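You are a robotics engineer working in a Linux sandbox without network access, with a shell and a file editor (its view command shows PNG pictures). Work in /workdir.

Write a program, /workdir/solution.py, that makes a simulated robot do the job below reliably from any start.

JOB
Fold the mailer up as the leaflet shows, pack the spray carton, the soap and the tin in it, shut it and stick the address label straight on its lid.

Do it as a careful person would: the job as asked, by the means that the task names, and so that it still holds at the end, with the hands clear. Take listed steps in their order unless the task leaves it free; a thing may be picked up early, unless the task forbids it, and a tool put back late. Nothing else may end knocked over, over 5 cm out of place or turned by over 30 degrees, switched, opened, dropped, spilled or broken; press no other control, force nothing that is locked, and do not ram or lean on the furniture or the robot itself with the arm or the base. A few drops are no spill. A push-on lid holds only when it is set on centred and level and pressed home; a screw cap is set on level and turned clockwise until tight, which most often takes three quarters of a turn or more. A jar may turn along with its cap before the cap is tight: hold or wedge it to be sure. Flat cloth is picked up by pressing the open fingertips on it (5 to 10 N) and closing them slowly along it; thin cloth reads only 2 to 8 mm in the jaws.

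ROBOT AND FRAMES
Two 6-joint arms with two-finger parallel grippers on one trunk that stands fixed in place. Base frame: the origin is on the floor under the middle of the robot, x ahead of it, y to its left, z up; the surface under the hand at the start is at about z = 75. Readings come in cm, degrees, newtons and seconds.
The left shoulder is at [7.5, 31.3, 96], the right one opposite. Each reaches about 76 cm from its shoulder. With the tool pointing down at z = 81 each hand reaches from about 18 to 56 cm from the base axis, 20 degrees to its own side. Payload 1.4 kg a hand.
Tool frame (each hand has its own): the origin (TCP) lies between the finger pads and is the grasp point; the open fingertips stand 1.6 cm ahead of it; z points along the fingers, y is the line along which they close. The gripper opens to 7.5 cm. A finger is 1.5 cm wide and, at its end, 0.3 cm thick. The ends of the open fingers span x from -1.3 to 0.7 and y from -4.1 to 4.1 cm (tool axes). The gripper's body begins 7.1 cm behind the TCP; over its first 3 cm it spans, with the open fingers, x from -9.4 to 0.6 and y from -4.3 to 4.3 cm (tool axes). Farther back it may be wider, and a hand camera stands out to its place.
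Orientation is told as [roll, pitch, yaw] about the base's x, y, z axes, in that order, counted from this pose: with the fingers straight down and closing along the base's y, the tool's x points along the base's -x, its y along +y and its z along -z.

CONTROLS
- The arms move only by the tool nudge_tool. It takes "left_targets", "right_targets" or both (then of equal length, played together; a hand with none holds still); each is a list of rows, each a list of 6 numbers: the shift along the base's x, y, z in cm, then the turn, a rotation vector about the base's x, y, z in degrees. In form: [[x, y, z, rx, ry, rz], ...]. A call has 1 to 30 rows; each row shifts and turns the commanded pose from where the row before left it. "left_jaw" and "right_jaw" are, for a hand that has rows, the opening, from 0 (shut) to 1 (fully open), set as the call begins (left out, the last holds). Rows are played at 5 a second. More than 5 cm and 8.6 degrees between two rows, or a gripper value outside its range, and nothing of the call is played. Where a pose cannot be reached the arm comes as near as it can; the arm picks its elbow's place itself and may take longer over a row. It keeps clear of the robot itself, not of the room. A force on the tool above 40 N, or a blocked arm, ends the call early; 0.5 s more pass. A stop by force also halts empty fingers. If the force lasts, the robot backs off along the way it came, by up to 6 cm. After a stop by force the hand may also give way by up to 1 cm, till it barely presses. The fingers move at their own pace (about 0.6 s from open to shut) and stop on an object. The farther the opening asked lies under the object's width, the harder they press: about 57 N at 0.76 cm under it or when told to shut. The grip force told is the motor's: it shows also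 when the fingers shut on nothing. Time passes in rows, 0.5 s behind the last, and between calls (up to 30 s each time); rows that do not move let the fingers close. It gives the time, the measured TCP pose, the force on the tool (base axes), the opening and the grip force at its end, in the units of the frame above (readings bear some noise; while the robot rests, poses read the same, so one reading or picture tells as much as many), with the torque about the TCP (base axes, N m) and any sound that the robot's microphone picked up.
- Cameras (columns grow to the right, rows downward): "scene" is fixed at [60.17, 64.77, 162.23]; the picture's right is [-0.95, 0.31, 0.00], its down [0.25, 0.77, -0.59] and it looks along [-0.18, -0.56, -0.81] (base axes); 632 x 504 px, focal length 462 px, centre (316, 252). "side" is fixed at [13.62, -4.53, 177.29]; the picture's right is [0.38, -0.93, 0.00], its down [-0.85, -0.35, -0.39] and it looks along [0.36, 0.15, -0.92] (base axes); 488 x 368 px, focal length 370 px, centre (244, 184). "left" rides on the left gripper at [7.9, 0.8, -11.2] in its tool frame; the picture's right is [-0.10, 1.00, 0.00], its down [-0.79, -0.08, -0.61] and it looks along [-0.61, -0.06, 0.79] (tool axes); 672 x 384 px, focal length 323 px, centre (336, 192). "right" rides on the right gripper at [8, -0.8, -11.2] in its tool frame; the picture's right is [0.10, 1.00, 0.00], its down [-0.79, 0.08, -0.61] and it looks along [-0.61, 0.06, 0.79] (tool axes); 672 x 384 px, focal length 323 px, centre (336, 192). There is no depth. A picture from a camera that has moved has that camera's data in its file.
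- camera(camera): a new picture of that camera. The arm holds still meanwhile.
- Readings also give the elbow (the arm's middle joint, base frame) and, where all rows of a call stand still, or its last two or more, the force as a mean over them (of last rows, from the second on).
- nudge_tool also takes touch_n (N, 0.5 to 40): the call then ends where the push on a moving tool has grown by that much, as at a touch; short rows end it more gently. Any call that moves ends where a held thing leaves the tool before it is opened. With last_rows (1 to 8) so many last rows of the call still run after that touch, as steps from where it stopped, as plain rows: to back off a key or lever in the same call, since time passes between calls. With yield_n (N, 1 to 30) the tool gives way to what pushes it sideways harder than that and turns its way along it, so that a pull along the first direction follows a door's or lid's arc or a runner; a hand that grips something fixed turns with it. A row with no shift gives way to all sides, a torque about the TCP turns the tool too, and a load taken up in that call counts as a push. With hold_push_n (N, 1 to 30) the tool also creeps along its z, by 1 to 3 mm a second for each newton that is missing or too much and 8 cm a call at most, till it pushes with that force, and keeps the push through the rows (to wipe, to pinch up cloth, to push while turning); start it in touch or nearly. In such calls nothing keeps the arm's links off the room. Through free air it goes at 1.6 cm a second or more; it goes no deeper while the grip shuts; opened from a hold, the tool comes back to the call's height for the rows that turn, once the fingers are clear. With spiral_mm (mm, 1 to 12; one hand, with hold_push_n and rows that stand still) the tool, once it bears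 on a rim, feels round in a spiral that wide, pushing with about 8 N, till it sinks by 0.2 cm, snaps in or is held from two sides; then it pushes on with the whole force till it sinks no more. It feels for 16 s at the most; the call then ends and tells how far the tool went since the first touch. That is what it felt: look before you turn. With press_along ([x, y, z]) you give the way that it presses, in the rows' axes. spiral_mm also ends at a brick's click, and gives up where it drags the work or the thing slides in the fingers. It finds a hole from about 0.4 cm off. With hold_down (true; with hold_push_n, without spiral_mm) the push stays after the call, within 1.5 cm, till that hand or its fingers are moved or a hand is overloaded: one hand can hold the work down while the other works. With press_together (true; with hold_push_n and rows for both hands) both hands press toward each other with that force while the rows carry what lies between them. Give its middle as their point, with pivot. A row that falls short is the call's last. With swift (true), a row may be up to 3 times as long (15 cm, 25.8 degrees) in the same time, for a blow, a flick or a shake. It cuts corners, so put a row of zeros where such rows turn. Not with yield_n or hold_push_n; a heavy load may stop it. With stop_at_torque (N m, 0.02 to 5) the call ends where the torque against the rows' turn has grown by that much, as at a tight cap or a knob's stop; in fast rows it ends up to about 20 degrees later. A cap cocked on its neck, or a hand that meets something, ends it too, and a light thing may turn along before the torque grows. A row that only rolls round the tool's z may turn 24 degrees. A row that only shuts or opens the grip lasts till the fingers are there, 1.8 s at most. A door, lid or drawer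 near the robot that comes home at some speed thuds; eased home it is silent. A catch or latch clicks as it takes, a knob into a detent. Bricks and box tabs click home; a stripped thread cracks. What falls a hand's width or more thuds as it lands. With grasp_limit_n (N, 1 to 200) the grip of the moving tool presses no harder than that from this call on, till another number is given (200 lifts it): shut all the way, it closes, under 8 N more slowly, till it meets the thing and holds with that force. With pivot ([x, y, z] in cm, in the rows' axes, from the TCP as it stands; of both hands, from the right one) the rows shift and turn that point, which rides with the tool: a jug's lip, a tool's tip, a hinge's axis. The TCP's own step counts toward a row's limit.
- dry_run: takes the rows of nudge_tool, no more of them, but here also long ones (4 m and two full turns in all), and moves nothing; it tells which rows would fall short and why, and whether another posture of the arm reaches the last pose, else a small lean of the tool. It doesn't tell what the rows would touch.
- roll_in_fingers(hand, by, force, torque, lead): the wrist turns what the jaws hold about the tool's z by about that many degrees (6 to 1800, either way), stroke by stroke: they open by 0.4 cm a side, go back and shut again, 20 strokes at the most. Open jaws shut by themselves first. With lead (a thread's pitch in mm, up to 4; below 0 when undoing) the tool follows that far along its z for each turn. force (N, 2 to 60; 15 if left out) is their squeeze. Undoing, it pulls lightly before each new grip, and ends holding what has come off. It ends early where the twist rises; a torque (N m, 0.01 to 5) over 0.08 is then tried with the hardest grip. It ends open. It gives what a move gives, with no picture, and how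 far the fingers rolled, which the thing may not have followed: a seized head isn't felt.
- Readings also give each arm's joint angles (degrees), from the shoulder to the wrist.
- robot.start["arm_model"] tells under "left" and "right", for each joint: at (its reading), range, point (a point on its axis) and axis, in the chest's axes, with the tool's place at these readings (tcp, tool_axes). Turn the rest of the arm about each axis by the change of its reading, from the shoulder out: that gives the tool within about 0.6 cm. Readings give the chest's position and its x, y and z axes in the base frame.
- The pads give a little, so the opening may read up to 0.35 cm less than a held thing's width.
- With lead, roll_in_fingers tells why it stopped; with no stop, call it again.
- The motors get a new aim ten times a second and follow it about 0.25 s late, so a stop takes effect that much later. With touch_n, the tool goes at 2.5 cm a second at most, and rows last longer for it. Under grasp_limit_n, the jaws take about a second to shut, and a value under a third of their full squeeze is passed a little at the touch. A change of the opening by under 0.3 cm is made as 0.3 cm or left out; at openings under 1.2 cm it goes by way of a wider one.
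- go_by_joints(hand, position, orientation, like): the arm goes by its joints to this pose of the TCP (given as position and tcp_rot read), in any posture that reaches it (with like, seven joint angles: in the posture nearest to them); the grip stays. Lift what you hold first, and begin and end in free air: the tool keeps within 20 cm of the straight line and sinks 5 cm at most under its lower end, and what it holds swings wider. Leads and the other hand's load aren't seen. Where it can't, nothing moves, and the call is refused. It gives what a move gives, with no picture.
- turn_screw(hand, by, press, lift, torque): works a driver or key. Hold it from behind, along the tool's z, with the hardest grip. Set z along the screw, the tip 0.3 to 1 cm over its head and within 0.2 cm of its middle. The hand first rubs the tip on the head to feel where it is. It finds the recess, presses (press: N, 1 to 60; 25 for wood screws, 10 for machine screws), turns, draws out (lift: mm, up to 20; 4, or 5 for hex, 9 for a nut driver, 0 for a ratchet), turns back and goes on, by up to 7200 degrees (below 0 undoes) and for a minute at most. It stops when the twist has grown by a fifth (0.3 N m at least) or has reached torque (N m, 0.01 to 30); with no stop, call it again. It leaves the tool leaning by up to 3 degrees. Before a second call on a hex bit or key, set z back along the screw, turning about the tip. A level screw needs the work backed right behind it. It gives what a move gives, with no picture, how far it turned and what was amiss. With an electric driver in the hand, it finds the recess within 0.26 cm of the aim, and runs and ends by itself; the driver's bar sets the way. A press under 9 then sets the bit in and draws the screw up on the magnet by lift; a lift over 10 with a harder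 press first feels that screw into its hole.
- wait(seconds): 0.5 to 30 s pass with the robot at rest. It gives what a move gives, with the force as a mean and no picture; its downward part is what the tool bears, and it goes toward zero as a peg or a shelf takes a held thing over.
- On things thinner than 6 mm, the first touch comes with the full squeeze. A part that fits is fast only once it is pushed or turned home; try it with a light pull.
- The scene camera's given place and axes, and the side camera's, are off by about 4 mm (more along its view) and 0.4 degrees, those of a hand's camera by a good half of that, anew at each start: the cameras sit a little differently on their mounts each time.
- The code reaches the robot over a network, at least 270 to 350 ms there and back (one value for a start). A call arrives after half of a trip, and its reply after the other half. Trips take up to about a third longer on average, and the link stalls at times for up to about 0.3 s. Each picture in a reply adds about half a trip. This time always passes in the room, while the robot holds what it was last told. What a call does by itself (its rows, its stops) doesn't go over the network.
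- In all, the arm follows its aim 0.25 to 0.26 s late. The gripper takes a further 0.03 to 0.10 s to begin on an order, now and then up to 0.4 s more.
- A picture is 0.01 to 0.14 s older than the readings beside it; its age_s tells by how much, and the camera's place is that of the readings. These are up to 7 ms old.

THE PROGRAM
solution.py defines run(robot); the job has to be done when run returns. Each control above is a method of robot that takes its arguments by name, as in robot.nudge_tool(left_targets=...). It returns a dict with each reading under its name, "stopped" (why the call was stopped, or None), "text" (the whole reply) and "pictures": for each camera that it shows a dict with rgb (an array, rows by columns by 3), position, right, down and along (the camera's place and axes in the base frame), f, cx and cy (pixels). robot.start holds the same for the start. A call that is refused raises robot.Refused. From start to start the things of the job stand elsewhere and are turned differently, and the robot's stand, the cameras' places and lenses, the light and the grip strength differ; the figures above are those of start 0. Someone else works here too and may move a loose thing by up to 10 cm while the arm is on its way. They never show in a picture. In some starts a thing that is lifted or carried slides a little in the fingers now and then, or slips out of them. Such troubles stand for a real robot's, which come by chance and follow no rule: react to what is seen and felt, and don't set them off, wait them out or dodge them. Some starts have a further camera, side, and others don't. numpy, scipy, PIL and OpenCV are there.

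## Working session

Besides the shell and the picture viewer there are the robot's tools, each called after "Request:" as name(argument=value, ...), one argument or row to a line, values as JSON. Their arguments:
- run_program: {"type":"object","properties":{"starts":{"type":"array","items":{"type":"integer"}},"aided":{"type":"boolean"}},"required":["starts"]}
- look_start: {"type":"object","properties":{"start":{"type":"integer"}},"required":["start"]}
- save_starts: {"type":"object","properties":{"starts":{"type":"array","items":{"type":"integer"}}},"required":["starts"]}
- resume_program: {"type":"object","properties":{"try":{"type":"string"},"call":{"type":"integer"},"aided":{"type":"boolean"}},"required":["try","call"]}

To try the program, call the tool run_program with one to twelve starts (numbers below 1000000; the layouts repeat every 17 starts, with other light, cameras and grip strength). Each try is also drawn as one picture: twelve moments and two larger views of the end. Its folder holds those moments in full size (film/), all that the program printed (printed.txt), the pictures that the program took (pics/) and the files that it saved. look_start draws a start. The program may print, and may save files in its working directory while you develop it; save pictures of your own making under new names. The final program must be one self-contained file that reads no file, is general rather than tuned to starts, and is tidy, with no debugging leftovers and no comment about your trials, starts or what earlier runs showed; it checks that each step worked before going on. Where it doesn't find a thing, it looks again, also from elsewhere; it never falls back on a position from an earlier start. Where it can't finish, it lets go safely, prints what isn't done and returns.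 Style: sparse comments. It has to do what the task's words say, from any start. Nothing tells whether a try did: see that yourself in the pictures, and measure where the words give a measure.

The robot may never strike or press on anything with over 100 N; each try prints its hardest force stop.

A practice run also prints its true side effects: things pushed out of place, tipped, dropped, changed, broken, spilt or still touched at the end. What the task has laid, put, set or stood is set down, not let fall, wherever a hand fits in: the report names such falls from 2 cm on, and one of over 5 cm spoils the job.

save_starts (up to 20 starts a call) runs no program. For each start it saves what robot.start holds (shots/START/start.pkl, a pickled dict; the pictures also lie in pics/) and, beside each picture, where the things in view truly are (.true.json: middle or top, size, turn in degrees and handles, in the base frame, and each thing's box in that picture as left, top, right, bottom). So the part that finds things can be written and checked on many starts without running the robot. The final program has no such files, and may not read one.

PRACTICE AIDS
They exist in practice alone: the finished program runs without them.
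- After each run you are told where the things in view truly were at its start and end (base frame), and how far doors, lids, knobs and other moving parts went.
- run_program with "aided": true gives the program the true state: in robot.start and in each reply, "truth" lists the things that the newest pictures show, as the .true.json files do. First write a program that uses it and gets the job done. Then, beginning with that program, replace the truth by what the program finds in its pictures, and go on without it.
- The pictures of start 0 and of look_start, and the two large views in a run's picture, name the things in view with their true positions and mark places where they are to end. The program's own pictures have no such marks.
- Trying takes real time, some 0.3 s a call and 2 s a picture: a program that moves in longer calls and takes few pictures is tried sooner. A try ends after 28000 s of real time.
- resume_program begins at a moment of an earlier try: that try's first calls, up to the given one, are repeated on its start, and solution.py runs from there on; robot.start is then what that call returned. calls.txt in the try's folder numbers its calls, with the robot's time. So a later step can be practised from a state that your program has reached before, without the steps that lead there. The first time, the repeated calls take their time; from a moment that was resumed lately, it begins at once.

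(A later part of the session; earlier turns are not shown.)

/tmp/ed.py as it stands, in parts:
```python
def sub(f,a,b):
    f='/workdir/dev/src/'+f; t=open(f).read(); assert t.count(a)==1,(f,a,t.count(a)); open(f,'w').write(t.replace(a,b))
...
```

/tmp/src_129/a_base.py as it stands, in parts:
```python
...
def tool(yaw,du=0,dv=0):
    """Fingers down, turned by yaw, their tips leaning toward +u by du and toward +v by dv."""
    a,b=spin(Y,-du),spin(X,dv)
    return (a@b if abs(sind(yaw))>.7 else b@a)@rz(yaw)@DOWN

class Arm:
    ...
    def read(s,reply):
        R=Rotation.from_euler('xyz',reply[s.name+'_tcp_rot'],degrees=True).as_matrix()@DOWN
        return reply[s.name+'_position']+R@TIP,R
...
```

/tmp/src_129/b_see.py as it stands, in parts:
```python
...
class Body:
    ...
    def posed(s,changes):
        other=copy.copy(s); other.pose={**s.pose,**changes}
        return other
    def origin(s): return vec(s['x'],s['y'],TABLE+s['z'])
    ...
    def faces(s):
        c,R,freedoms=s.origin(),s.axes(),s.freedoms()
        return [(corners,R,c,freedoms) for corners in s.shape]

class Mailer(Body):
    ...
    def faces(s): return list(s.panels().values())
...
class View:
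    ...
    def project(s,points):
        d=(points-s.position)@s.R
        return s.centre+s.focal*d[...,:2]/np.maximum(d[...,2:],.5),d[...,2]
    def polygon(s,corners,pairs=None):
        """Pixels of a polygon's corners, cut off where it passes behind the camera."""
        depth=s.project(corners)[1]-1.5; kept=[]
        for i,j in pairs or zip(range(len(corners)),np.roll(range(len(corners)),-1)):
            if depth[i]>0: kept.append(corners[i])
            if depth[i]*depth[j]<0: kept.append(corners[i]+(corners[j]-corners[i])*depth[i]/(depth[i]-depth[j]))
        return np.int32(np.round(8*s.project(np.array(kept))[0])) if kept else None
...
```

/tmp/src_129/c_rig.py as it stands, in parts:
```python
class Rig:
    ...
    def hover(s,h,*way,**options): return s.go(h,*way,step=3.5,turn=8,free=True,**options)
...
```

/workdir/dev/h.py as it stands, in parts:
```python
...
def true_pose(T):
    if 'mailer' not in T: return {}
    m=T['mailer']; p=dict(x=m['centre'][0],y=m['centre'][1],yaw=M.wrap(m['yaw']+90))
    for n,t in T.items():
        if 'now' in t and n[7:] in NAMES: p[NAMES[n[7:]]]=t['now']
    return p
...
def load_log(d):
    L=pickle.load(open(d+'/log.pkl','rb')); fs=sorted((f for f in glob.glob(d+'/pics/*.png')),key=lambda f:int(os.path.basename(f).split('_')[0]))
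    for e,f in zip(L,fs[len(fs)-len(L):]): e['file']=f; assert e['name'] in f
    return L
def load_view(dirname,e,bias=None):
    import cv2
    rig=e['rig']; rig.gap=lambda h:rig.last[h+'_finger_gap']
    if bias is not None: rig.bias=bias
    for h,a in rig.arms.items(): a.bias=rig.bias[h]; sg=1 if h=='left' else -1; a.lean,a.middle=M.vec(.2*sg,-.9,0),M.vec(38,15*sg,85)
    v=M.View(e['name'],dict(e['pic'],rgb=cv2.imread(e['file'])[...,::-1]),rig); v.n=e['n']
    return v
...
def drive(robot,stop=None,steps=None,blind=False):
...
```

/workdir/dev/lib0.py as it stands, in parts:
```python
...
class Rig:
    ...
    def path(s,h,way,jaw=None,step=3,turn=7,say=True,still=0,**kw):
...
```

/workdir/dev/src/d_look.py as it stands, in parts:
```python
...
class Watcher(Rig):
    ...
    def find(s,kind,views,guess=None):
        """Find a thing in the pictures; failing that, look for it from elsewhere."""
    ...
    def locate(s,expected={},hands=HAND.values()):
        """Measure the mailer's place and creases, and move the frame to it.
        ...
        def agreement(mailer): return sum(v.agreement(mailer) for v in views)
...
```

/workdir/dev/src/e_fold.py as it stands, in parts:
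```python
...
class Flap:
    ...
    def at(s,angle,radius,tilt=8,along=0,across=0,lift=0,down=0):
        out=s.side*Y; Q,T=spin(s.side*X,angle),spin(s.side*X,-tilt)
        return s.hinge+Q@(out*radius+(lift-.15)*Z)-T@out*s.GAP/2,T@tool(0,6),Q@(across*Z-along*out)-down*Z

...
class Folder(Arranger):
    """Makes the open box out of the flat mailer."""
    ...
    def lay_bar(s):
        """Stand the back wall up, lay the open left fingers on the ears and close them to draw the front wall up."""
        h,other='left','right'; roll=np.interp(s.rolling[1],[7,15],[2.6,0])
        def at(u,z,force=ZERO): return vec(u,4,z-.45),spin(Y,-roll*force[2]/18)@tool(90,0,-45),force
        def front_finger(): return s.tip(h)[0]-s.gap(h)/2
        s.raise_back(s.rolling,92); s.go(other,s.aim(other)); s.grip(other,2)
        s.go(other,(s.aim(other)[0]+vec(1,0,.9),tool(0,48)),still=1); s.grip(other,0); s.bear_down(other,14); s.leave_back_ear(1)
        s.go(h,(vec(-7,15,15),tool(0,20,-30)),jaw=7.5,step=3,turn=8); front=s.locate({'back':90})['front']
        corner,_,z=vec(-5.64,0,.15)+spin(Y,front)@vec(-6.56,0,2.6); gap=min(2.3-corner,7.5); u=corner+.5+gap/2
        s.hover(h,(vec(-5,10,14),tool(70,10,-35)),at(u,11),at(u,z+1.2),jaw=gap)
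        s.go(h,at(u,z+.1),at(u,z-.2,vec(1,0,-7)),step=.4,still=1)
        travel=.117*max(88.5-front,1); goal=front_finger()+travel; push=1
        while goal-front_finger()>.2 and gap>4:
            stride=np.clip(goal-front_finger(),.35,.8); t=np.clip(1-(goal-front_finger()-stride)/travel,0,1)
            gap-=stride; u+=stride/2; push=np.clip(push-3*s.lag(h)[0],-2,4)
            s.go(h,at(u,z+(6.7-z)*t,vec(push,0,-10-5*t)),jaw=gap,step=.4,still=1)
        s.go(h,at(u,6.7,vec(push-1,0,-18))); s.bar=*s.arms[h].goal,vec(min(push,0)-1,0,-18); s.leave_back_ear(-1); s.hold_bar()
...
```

```bash
cd /workdir; cat > dev/e16.py <<'E'
import sys,glob,re; sys.path.insert(0,'/workdir/dev'); import h,numpy as np
M=h.M
class G(M.Folder):
    def __init__(s): pass
    def look(s,*a): return s.views
def est(d,es,expected,firm,ears=None):
    g=G(); g.views=[h.load_view(d,e) for e in es]; g.fixed=[]; g.mailer=es[0]['mailer']; g.firm=set(firm)
    if ears: g.mailer=g.mailer.posed({('front ear',s):ears for s in M.SIDES})
    return h._locate(g,expected)
E={('front ear',s) for s in M.SIDES}
for d in sorted(glob.glob('runs/13[23]_*'))[int(sys.argv[1])::2]:
    try: L=h.load_log(d)
    except Exception as e: continue
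    txt=open(d+'/o.txt').read(); txt=txt[txt.find('== insist bar_walls'):]
    for n,l in re.findall(r'@(\d+) L(\d+) at',txt):
        n,l=int(n),int(l)
        if l not in(148,176,184,178): continue
        es=[e for e in L if n-4<e['n']<=n]; es=[e for e in es if e['mailer'].pose==es[-1]['mailer'].pose]
        p=h.true_pose(es[-1]['T'])
        ex={148:{'back':90},178:{'front':(36,72,90),'back':(24,48,90)}}.get(l,{'front':(66,87,90),'back':(42,87,90)})
        a=est(d,es,ex,()); b=est(d,es,ex,E,103)
        print(d[5:],n,l,len(es),f"true {p['front']:.1f} {p['back']:.1f} | old {a['front']-p['front']:+.1f} {a['back']-p['back']:+.1f} | new {b['front']-p['front']:+.1f} {b['back']-p['back']:+.1f}  ears {p['front ear',1]:.0f} {p['front ear',-1]:.0f} est {b['front ear',1]:.0f} {b['front ear',-1]:.0f}",flush=True)
E
time (python3 dev/e16.py 0 > /tmp/e16a.txt 2>&1 & python3 dev/e16.py 1 > /tmp/e16b.txt 2>&1; wait); cat /tmp/e16a.txt /tmp/e16b.txt | sort
```

```text
132_start289 258 148 4 true 69.3 92.2 | old +3.2 -1.6 | new +3.2 -1.6  ears 103 103 est 103 103
132_start289 273 184 4 true 87.3 91.7 | old +0.9 -1.4 | new +0.9 -1.4  ears 96 103 est 103 103
132_start289 278 184 4 true 85.7 88.8 | old +0.2 -0.7 | new +0.2 -0.7  ears 96 103 est 103 103
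132_start290 267 148 4 true 71.2 91.4 | old -0.1 -0.8 | new -0.1 -0.8  ears 103 103 est 103 103
132_start290 282 184 4 true 88.0 91.2 | old +0.9 -0.8 | new +0.9 -0.8  ears 96 103 est 103 103
132_start290 287 184 4 true 85.5 87.8 | old +0.8 -0.3 | new +0.8 -0.3  ears 96 103 est 103 103
132_start291 259 148 4 true 70.8 91.3 | old +0.5 -0.2 | new +0.5 -0.2  ears 103 103 est 103 103
132_start291 274 184 4 true 88.7 91.1 | old +0.7 -1.1 | new +0.7 -1.1  ears 98 103 est 103 103
132_start291 279 184 4 true 87.2 87.7 | old +0.5 -0.5 | new +0.5 -0.5  ears 97 103 est 103 103
132_start292 259 148 4 true 70.6 90.9 | old +1.8 -0.7 | new +1.8 -0.7  ears 103 103 est 103 103
132_start292 274 184 4 true 88.8 90.1 | old +0.7 -0.9 | new +0.7 -0.9  ears 98 103 est 103 103
132_start292 279 184 4 true 88.4 85.5 | old +0.6 -0.3 | new +0.7 -0.3  ears 98 103 est 103 103
132_start297 239 148 3 true 69.9 91.4 | old +0.5 -0.8 | new -1.2 -0.9  ears 103 103 est 103 103
132_start297 254 184 3 true 85.9 92.2 | old +0.6 -0.6 | new +0.6 -0.6  ears 93 103 est 103 103
132_start297 259 184 3 true 85.8 92.4 | old +0.6 -0.6 | new +0.6 -0.6  ears 93 103 est 103 103
132_start297 265 184 3 true 84.9 92.4 | old +0.5 -0.8 | new +0.5 -0.8  ears 93 103 est 103 103
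132_start297 271 184 3 true 84.3 92.4 | old +0.5 -0.8 | new +0.5 -0.8  ears 93 103 est 103 103
132_start297 277 184 3 true 84.1 92.4 | old +0.5 -0.8 | new +0.5 -0.8  ears 93 103 est 103 103
132_start297 285 184 3 true 84.1 92.4 | old +0.4 -0.8 | new +0.5 -0.8  ears 93 103 est 103 103
132_start297 292 184 3 true 84.7 91.9 | old +0.3 -0.8 | new +0.4 -0.8  ears 93 103 est 103 103
132_start297 302 178 3 true 76.7 91.3 | old -15.5 -34.7 | new -15.5 -35.3  ears 92 103 est 103 103
132_start303 258 148 4 true 69.3 91.3 | old +0.2 -0.3 | new +0.2 -0.3  ears 103 103 est 103 103
132_start303 274 184 4 true 87.8 91.9 | old +0.8 -1.0 | new +0.8 -1.0  ears 93 103 est 103 103
132_start303 279 184 4 true 84.5 89.9 | old +0.7 -0.5 | new +0.7 -0.5  ears 92 103 est 103 103
132_start304 249 148 3 true 67.3 91.1 | old +1.4 -1.0 | new +1.4 -1.0  ears 103 103 est 103 103
132_start304 264 184 3 true 87.2 91.0 | old +0.6 -0.7 | new +0.6 -0.7  ears 97 103 est 103 103
132_start304 268 184 3 true 84.4 90.2 | old +0.6 -0.5 | new +0.6 -0.5  ears 98 103 est 103 103
132_start304 274 184 3 true 85.1 89.5 | old +0.6 -0.6 | new +0.6 -0.6  ears 98 103 est 103 103
132_start305 267 148 4 true 71.8 91.0 | old +1.9 -1.2 | new +1.9 -1.2  ears 103 103 est 103 103
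132_start305 282 184 4 true 88.3 91.0 | old +0.7 -1.2 | new +0.8 -1.2  ears 100 103 est 103 103
132_start305 287 184 4 true 86.5 88.0 | old +0.6 -0.5 | new +0.7 -0.5  ears 100 103 est 103 103
133_start306 236 148 3 true 69.3 91.2 | old -2.2 -0.9 | new -2.1 -0.9  ears 103 103 est 103 103
133_start306 251 184 3 true 88.5 91.3 | old +0.8 -0.8 | new +0.8 -0.8  ears 92 103 est 103 103
133_start306 255 184 3 true 84.2 90.0 | old +0.8 -0.5 | new +0.9 -0.5  ears 92 103 est 103 103
133_start306 259 184 3 true 86.4 87.7 | old +0.8 -0.5 | new +0.9 -0.5  ears 92 103 est 103 103
133_start307 245 148 3 true 69.9 91.5 | old +0.8 -1.2 | new +0.7 -1.2  ears 103 103 est 103 103
133_start307 259 176 3 true 85.7 91.5 | old +0.7 -1.1 | new +0.7 -1.1  ears 98 103 est 103 103
133_start307 269 178 3 true 72.0 91.3 | old +0.4 -45.9 | new +0.4 -45.9  ears 99 103 est 103 103
133_start307 307 148 3 true 71.2 92.1 | old +0.8 -0.9 | new +0.8 -0.9  ears 99 103 est 103 103
133_start307 321 184 3 true 86.5 92.0 | old +0.4 -0.6 | new +0.4 -0.6  ears 92 103 est 103 103
133_start307 325 184 3 true 88.8 89.7 | old +0.3 -0.6 | new +0.3 -0.6  ears 93 103 est 103 103
133_start310 247 148 3 true 74.6 90.8 | old +3.2 -1.6 | new +3.2 -1.6  ears 103 103 est 103 103
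133_start310 260 184 3 true 89.7 87.2 | old +0.5 -1.1 | new +0.5 -1.1  ears 104 103 est 103 103
133_start310 269 184 3 true 88.5 88.3 | old +0.5 -1.1 | new +0.5 -1.1  ears 100 103 est 103 103
133_start312 268 148 4 true 71.6 90.9 | old +0.7 -0.7 | new +0.8 -0.7  ears 103 103 est 103 103
133_start312 283 176 4 true 86.2 91.1 | old +0.4 -0.7 | new +0.4 -0.7  ears 102 103 est 103 103
133_start312 294 178 4 true 80.9 44.6 | old +3.3 -0.5 | new +3.3 -0.5  ears 102 103 est 103 103
133_start312 335 148 4 true 79.9 90.4 | old +3.5 -0.6 | new +3.5 -0.6  ears 102 103 est 103 103
133_start312 348 184 4 true 89.7 90.1 | old +0.6 -1.3 | new +0.7 -1.3  ears 99 103 est 103 103
133_start312 353 184 4 true 88.9 85.9 | old +0.6 -0.4 | new +0.6 -0.4  ears 99 103 est 103 103
133_start314 238 148 3 true 68.2 91.1 | old +3.6 -1.6 | new +3.6 -1.6  ears 103 103 est 103 103
133_start314 252 184 3 true 86.0 90.1 | old +0.4 -0.9 | new +0.4 -0.9  ears 99 103 est 103 103
133_start314 256 184 3 true 88.5 87.5 | old +0.4 -0.8 | new +0.5 -0.8  ears 99 103 est 103 103
133_start317 254 148 3 true 71.5 90.5 | old -0.1 -1.5 | new +0.1 -1.5  ears 103 103 est 103 103
133_start317 269 176 3 true 88.5 90.4 | old +0.6 -1.3 | new +0.6 -1.3  ears 103 103 est 103 103
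133_start317 279 178 3 true 80.7 46.1 | old -5.4 -0.2 | new -5.4 -0.2  ears 103 103 est 103 103
133_start317 317 148 3 true 80.2 89.9 | old -12.5 -1.0 | new -12.5 -1.0  ears 104 103 est 103 103
133_start317 331 184 3 true 63.0 44.7 | old +0.4 -0.0 | new +0.3 -0.0  ears 106 103 est 103 103
133_start317 342 178 3 true 80.7 44.5 | old -5.8 +0.2 | new -5.8 +0.2  ears 104 103 est 103 103
133_start317 380 148 3 true 80.0 89.9 | old -13.2 -0.8 | new -13.2 -0.8  ears 104 103 est 103 103
133_start317 394 184 3 true 64.5 44.9 | old +2.5 -0.1 | new +0.4 -0.0  ears 106 103 est 103 103
133_start317 405 178 3 true 80.7 44.7 | old -9.0 -0.4 | new -9.0 -0.4  ears 99 103 est 103 103
133_start318 281 148 4 true 71.1 91.4 | old +0.2 -0.6 | new +0.2 -0.6  ears 103 103 est 103 103
133_start318 297 176 4 true 89.3 91.2 | old +0.1 -0.9 | new +0.1 -0.9  ears 102 103 est 103 103
133_start318 308 178 4 true 80.7 91.1 | old -6.9 -46.5 | new -6.9 -46.5  ears 102 103 est 103 103
133_start318 349 148 4 true 80.1 91.0 | old +1.3 -0.2 | new +1.4 -0.2  ears 102 103 est 103 103
133_start318 363 184 4 true 91.0 90.9 | old +0.3 -0.9 | new +0.3 -0.9  ears 99 103 est 103 103
133_start318 368 184 4 true 88.9 85.5 | old -0.2 +0.1 | new -0.1 +0.1  ears 99 103 est 103 103
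133_start320 258 148 4 true 69.5 91.2 | old +0.5 -0.3 | new +0.5 -0.3  ears 103 103 est 103 103
133_start320 274 184 4 true 87.8 92.4 | old +0.7 -0.3 | new +0.7 -0.3  ears 87 103 est 103 103
133_start320 279 184 4 true 83.6 90.5 | old +0.7 -0.2 | new +0.7 -0.2  ears 87 103 est 103 103
133_start320 285 184 4 true 87.6 86.2 | old +0.7 -0.1 | new +0.7 -0.1  ears 88 103 est 103 103
real	1m5.677s
user	2m1.776s
sys	0m1.156s
```

```bash
cd /workdir; cat > dev/e17.py <<'E'
import sys,glob,re; sys.path.insert(0,'/workdir/dev'); import h,numpy as np,cv2
M=h.M
exec(open('dev/e16.py').read().split("E={")[0].split("M=h.M")[1])
for d,n in [('runs/133_start317',317),('runs/133_start317',279),('runs/133_start318',308),('runs/133_start314',238),('runs/133_start312',335)]:
    L=h.load_log(d); es=[e for e in L if n-4<e['n']<=n]; es=[e for e in es if e['mailer'].pose==es[-1]['mailer'].pose]
    p=h.true_pose(es[-1]['T']); print(d,n,p['front'],p['back'],[e['name'] for e in es])
    for f0 in (64,70,76,82,88):
        m=est(d,es,{'back':p['back'],'front':f0},()); vs=[h.load_view(d,e) for e in es]
        print('  ',f0,round(m['front'],1),round(m.doubt['front'],1),m.support,[round(v.agreement(m.posed({'front':f0})),1) for v in vs])
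    if n==317:
        m=est(d,es,{'back':90},()); ims=[]
        for v in vs:
            im=np.uint8(v.rgb[...,::-1]).copy(); im=cv2.resize(im,None,fx=2,fy=2)
            for corners,R,t,_ in m.faces():
                o=v.polygon(t+corners@R.T)
                if o is not None: cv2.polylines(im,[o*2],True,(0,0,255),1,cv2.LINE_AA,shift=3)
            c=np.int32(2*v.project(m.origin()[None])[0][0]); im=cv2.copyMakeBorder(im,300,300,300,300,0)[max(c[1],0):max(c[1],0)+600,max(c[0],0):max(c[0],0)+600]; ims.append(cv2.resize(im,(600,600)))
        cv2.imwrite('/tmp/a.png',np.hstack(ims))
E
python3 dev/e17.py
```

```text
runs/133_start317 317 80.2 89.9 ['scene', 'left', 'right']
   64 67.7 0.4 (552, 0.9735449735449735) [278.9, 831.1, 697.8]
   70 67.9 0.6 (524, 0.9739776951672863) [278.7, 831.0, 697.4]
   76 74.4 4.9 (497, 0.970703125) [278.7, 830.9, 697.5]
   82 82.1 8.0 (494, 0.9724409448818898) [278.7, 830.9, 697.4]
   88 88.8 9.2 (491, 0.9722772277227723) [278.7, 830.9, 697.6]
runs/133_start317 279 80.7 46.1 ['scene', 'left', 'right']
   64 73.1 0.2 (1199, 0.9599679743795037) [461.6, 700.7, 778.9]
   70 73.1 0.2 (1199, 0.9599679743795037) [462.5, 722.6, 807.7]
   76 73.1 0.2 (1201, 0.963884430176565) [462.6, 732.2, 809.4]
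   82 75.3 0.3 (1157, 0.9383617193836172) [463.4, 734.3, 809.2]
   88 75.3 0.3 (1151, 0.944991789819376) [464.1, 734.2, 809.4]
runs/133_start318 308 80.7 91.1 ['scene', 'side', 'left', 'right']
   64 72.1 0.2 (1074, 0.6423444976076556) [332.8, 478.0, 531.4, 632.2]
   70 71.7 0.5 (545, 0.3541260558804418) [368.1, 641.6, 652.9, 677.4]
   76 73.9 0.2 (1121, 0.6597998822836962) [333.6, 497.0, 563.2, 666.8]
   82 73.9 0.2 (1122, 0.6584507042253521) [333.7, 497.0, 563.0, 666.7]
   88 74.7 0.3 (1037, 0.6346389228886169) [332.5, 497.0, 563.0, 666.7]
runs/133_start314 238 68.2 91.1 ['scene', 'left', 'right']
   64 71.8 1.1 (504, 0.9147005444646098) [252.4, 831.5, 689.6]
   70 71.9 1.1 (502, 0.9143897996357013) [252.4, 831.5, 689.6]
   76 72.0 1.2 (500, 0.9124087591240876) [252.4, 831.5, 689.6]
   82 75.7 6.1 (481, 0.9127134724857685) [252.4, 831.4, 689.6]
   88 88.5 9.8 (475, 0.9152215799614644) [252.4, 831.5, 689.6]
runs/133_start312 335 79.9 90.4 ['scene', 'side', 'left', 'right']
   64 69.7 0.6 (697, 0.9256308100929614) [223.9, 391.6, 824.3, 709.8]
   70 69.8 0.6 (697, 0.9256308100929614) [226.1, 399.4, 824.3, 709.9]
   76 81.0 0.7 (721, 0.952443857331572) [225.9, 405.8, 824.4, 710.0]
   82 81.0 0.7 (722, 0.9537648612945839) [225.9, 409.6, 824.4, 710.0]
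   88 81.1 0.7 (720, 0.9523809523809523) [225.9, 409.6, 824.4, 710.0]
```

View /tmp/a.png

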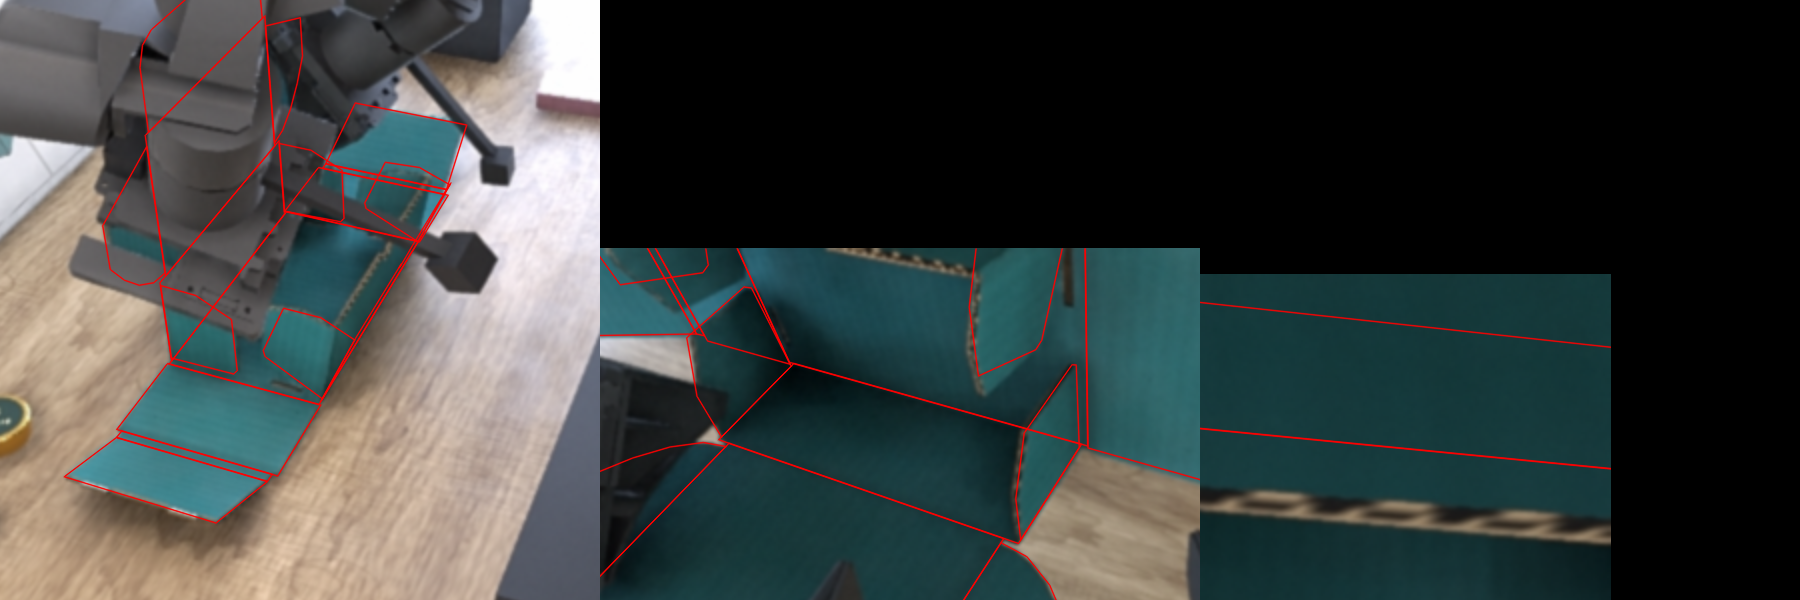

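```bash
cd /workdir; cp -r dev/src /tmp/src_133; python3 - <<'E'
import sys; sys.path.insert(0,'/tmp')
from ed import sub
sub('e_fold.py',"""        s.go(h,(vec(-7,15,15),tool(0,20,-30)),jaw=7.5,step=3,turn=8); front=s.locate({'back':90})['front']
""","""        s.hover(h,(vec(-7,15,15),tool(0,20,-30)),(vec(-5,10,14),tool(70,10,-35)),at(-1.5,11),jaw=7.5)
        front=s.locate({'front':(60,72,84),'back':90})['front']
""")
sub('e_fold.py',"""        s.hover(h,(vec(-5,10,14),tool(70,10,-35)),at(u,11),at(u,z+1.2),jaw=gap)
""","""        s.hover(h,at(u,10.5),at(u,z+1.2),jaw=gap)
""")
E
cat > solution.py <<'E'
import sys; sys.path.insert(0,'/workdir/dev'); import h
M=h.M; _ease=M.Folder.ease_walls
def ease_walls(g):
    if g.spoil: g.spoil=False; g.locate({'front':(66,87,90),'back':(42,87,90)}); g.robot.say('   !! upset relay'); return False
    return _ease(g)
M.Folder.ease_walls=ease_walls
def run(robot):
    k=int(robot.start['pictures']['scene']['rgb'].sum())
    M.Folder.spoil=k%5<3
    h.drive(robot,stop='unbar',blind=k%2==0)
E
grep -n "front=s.locate({'front':(60" dev/src/e_fold.py; python3 -c "
for n in (351,352,350,343,344,340,354,356): print(n,n%17)"
```

```text
149:        front=s.locate({'front':(60,72,84),'back':90})['front']
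351 11
352 12
350 10
343 3
344 4
340 0
354 14
356 16
```

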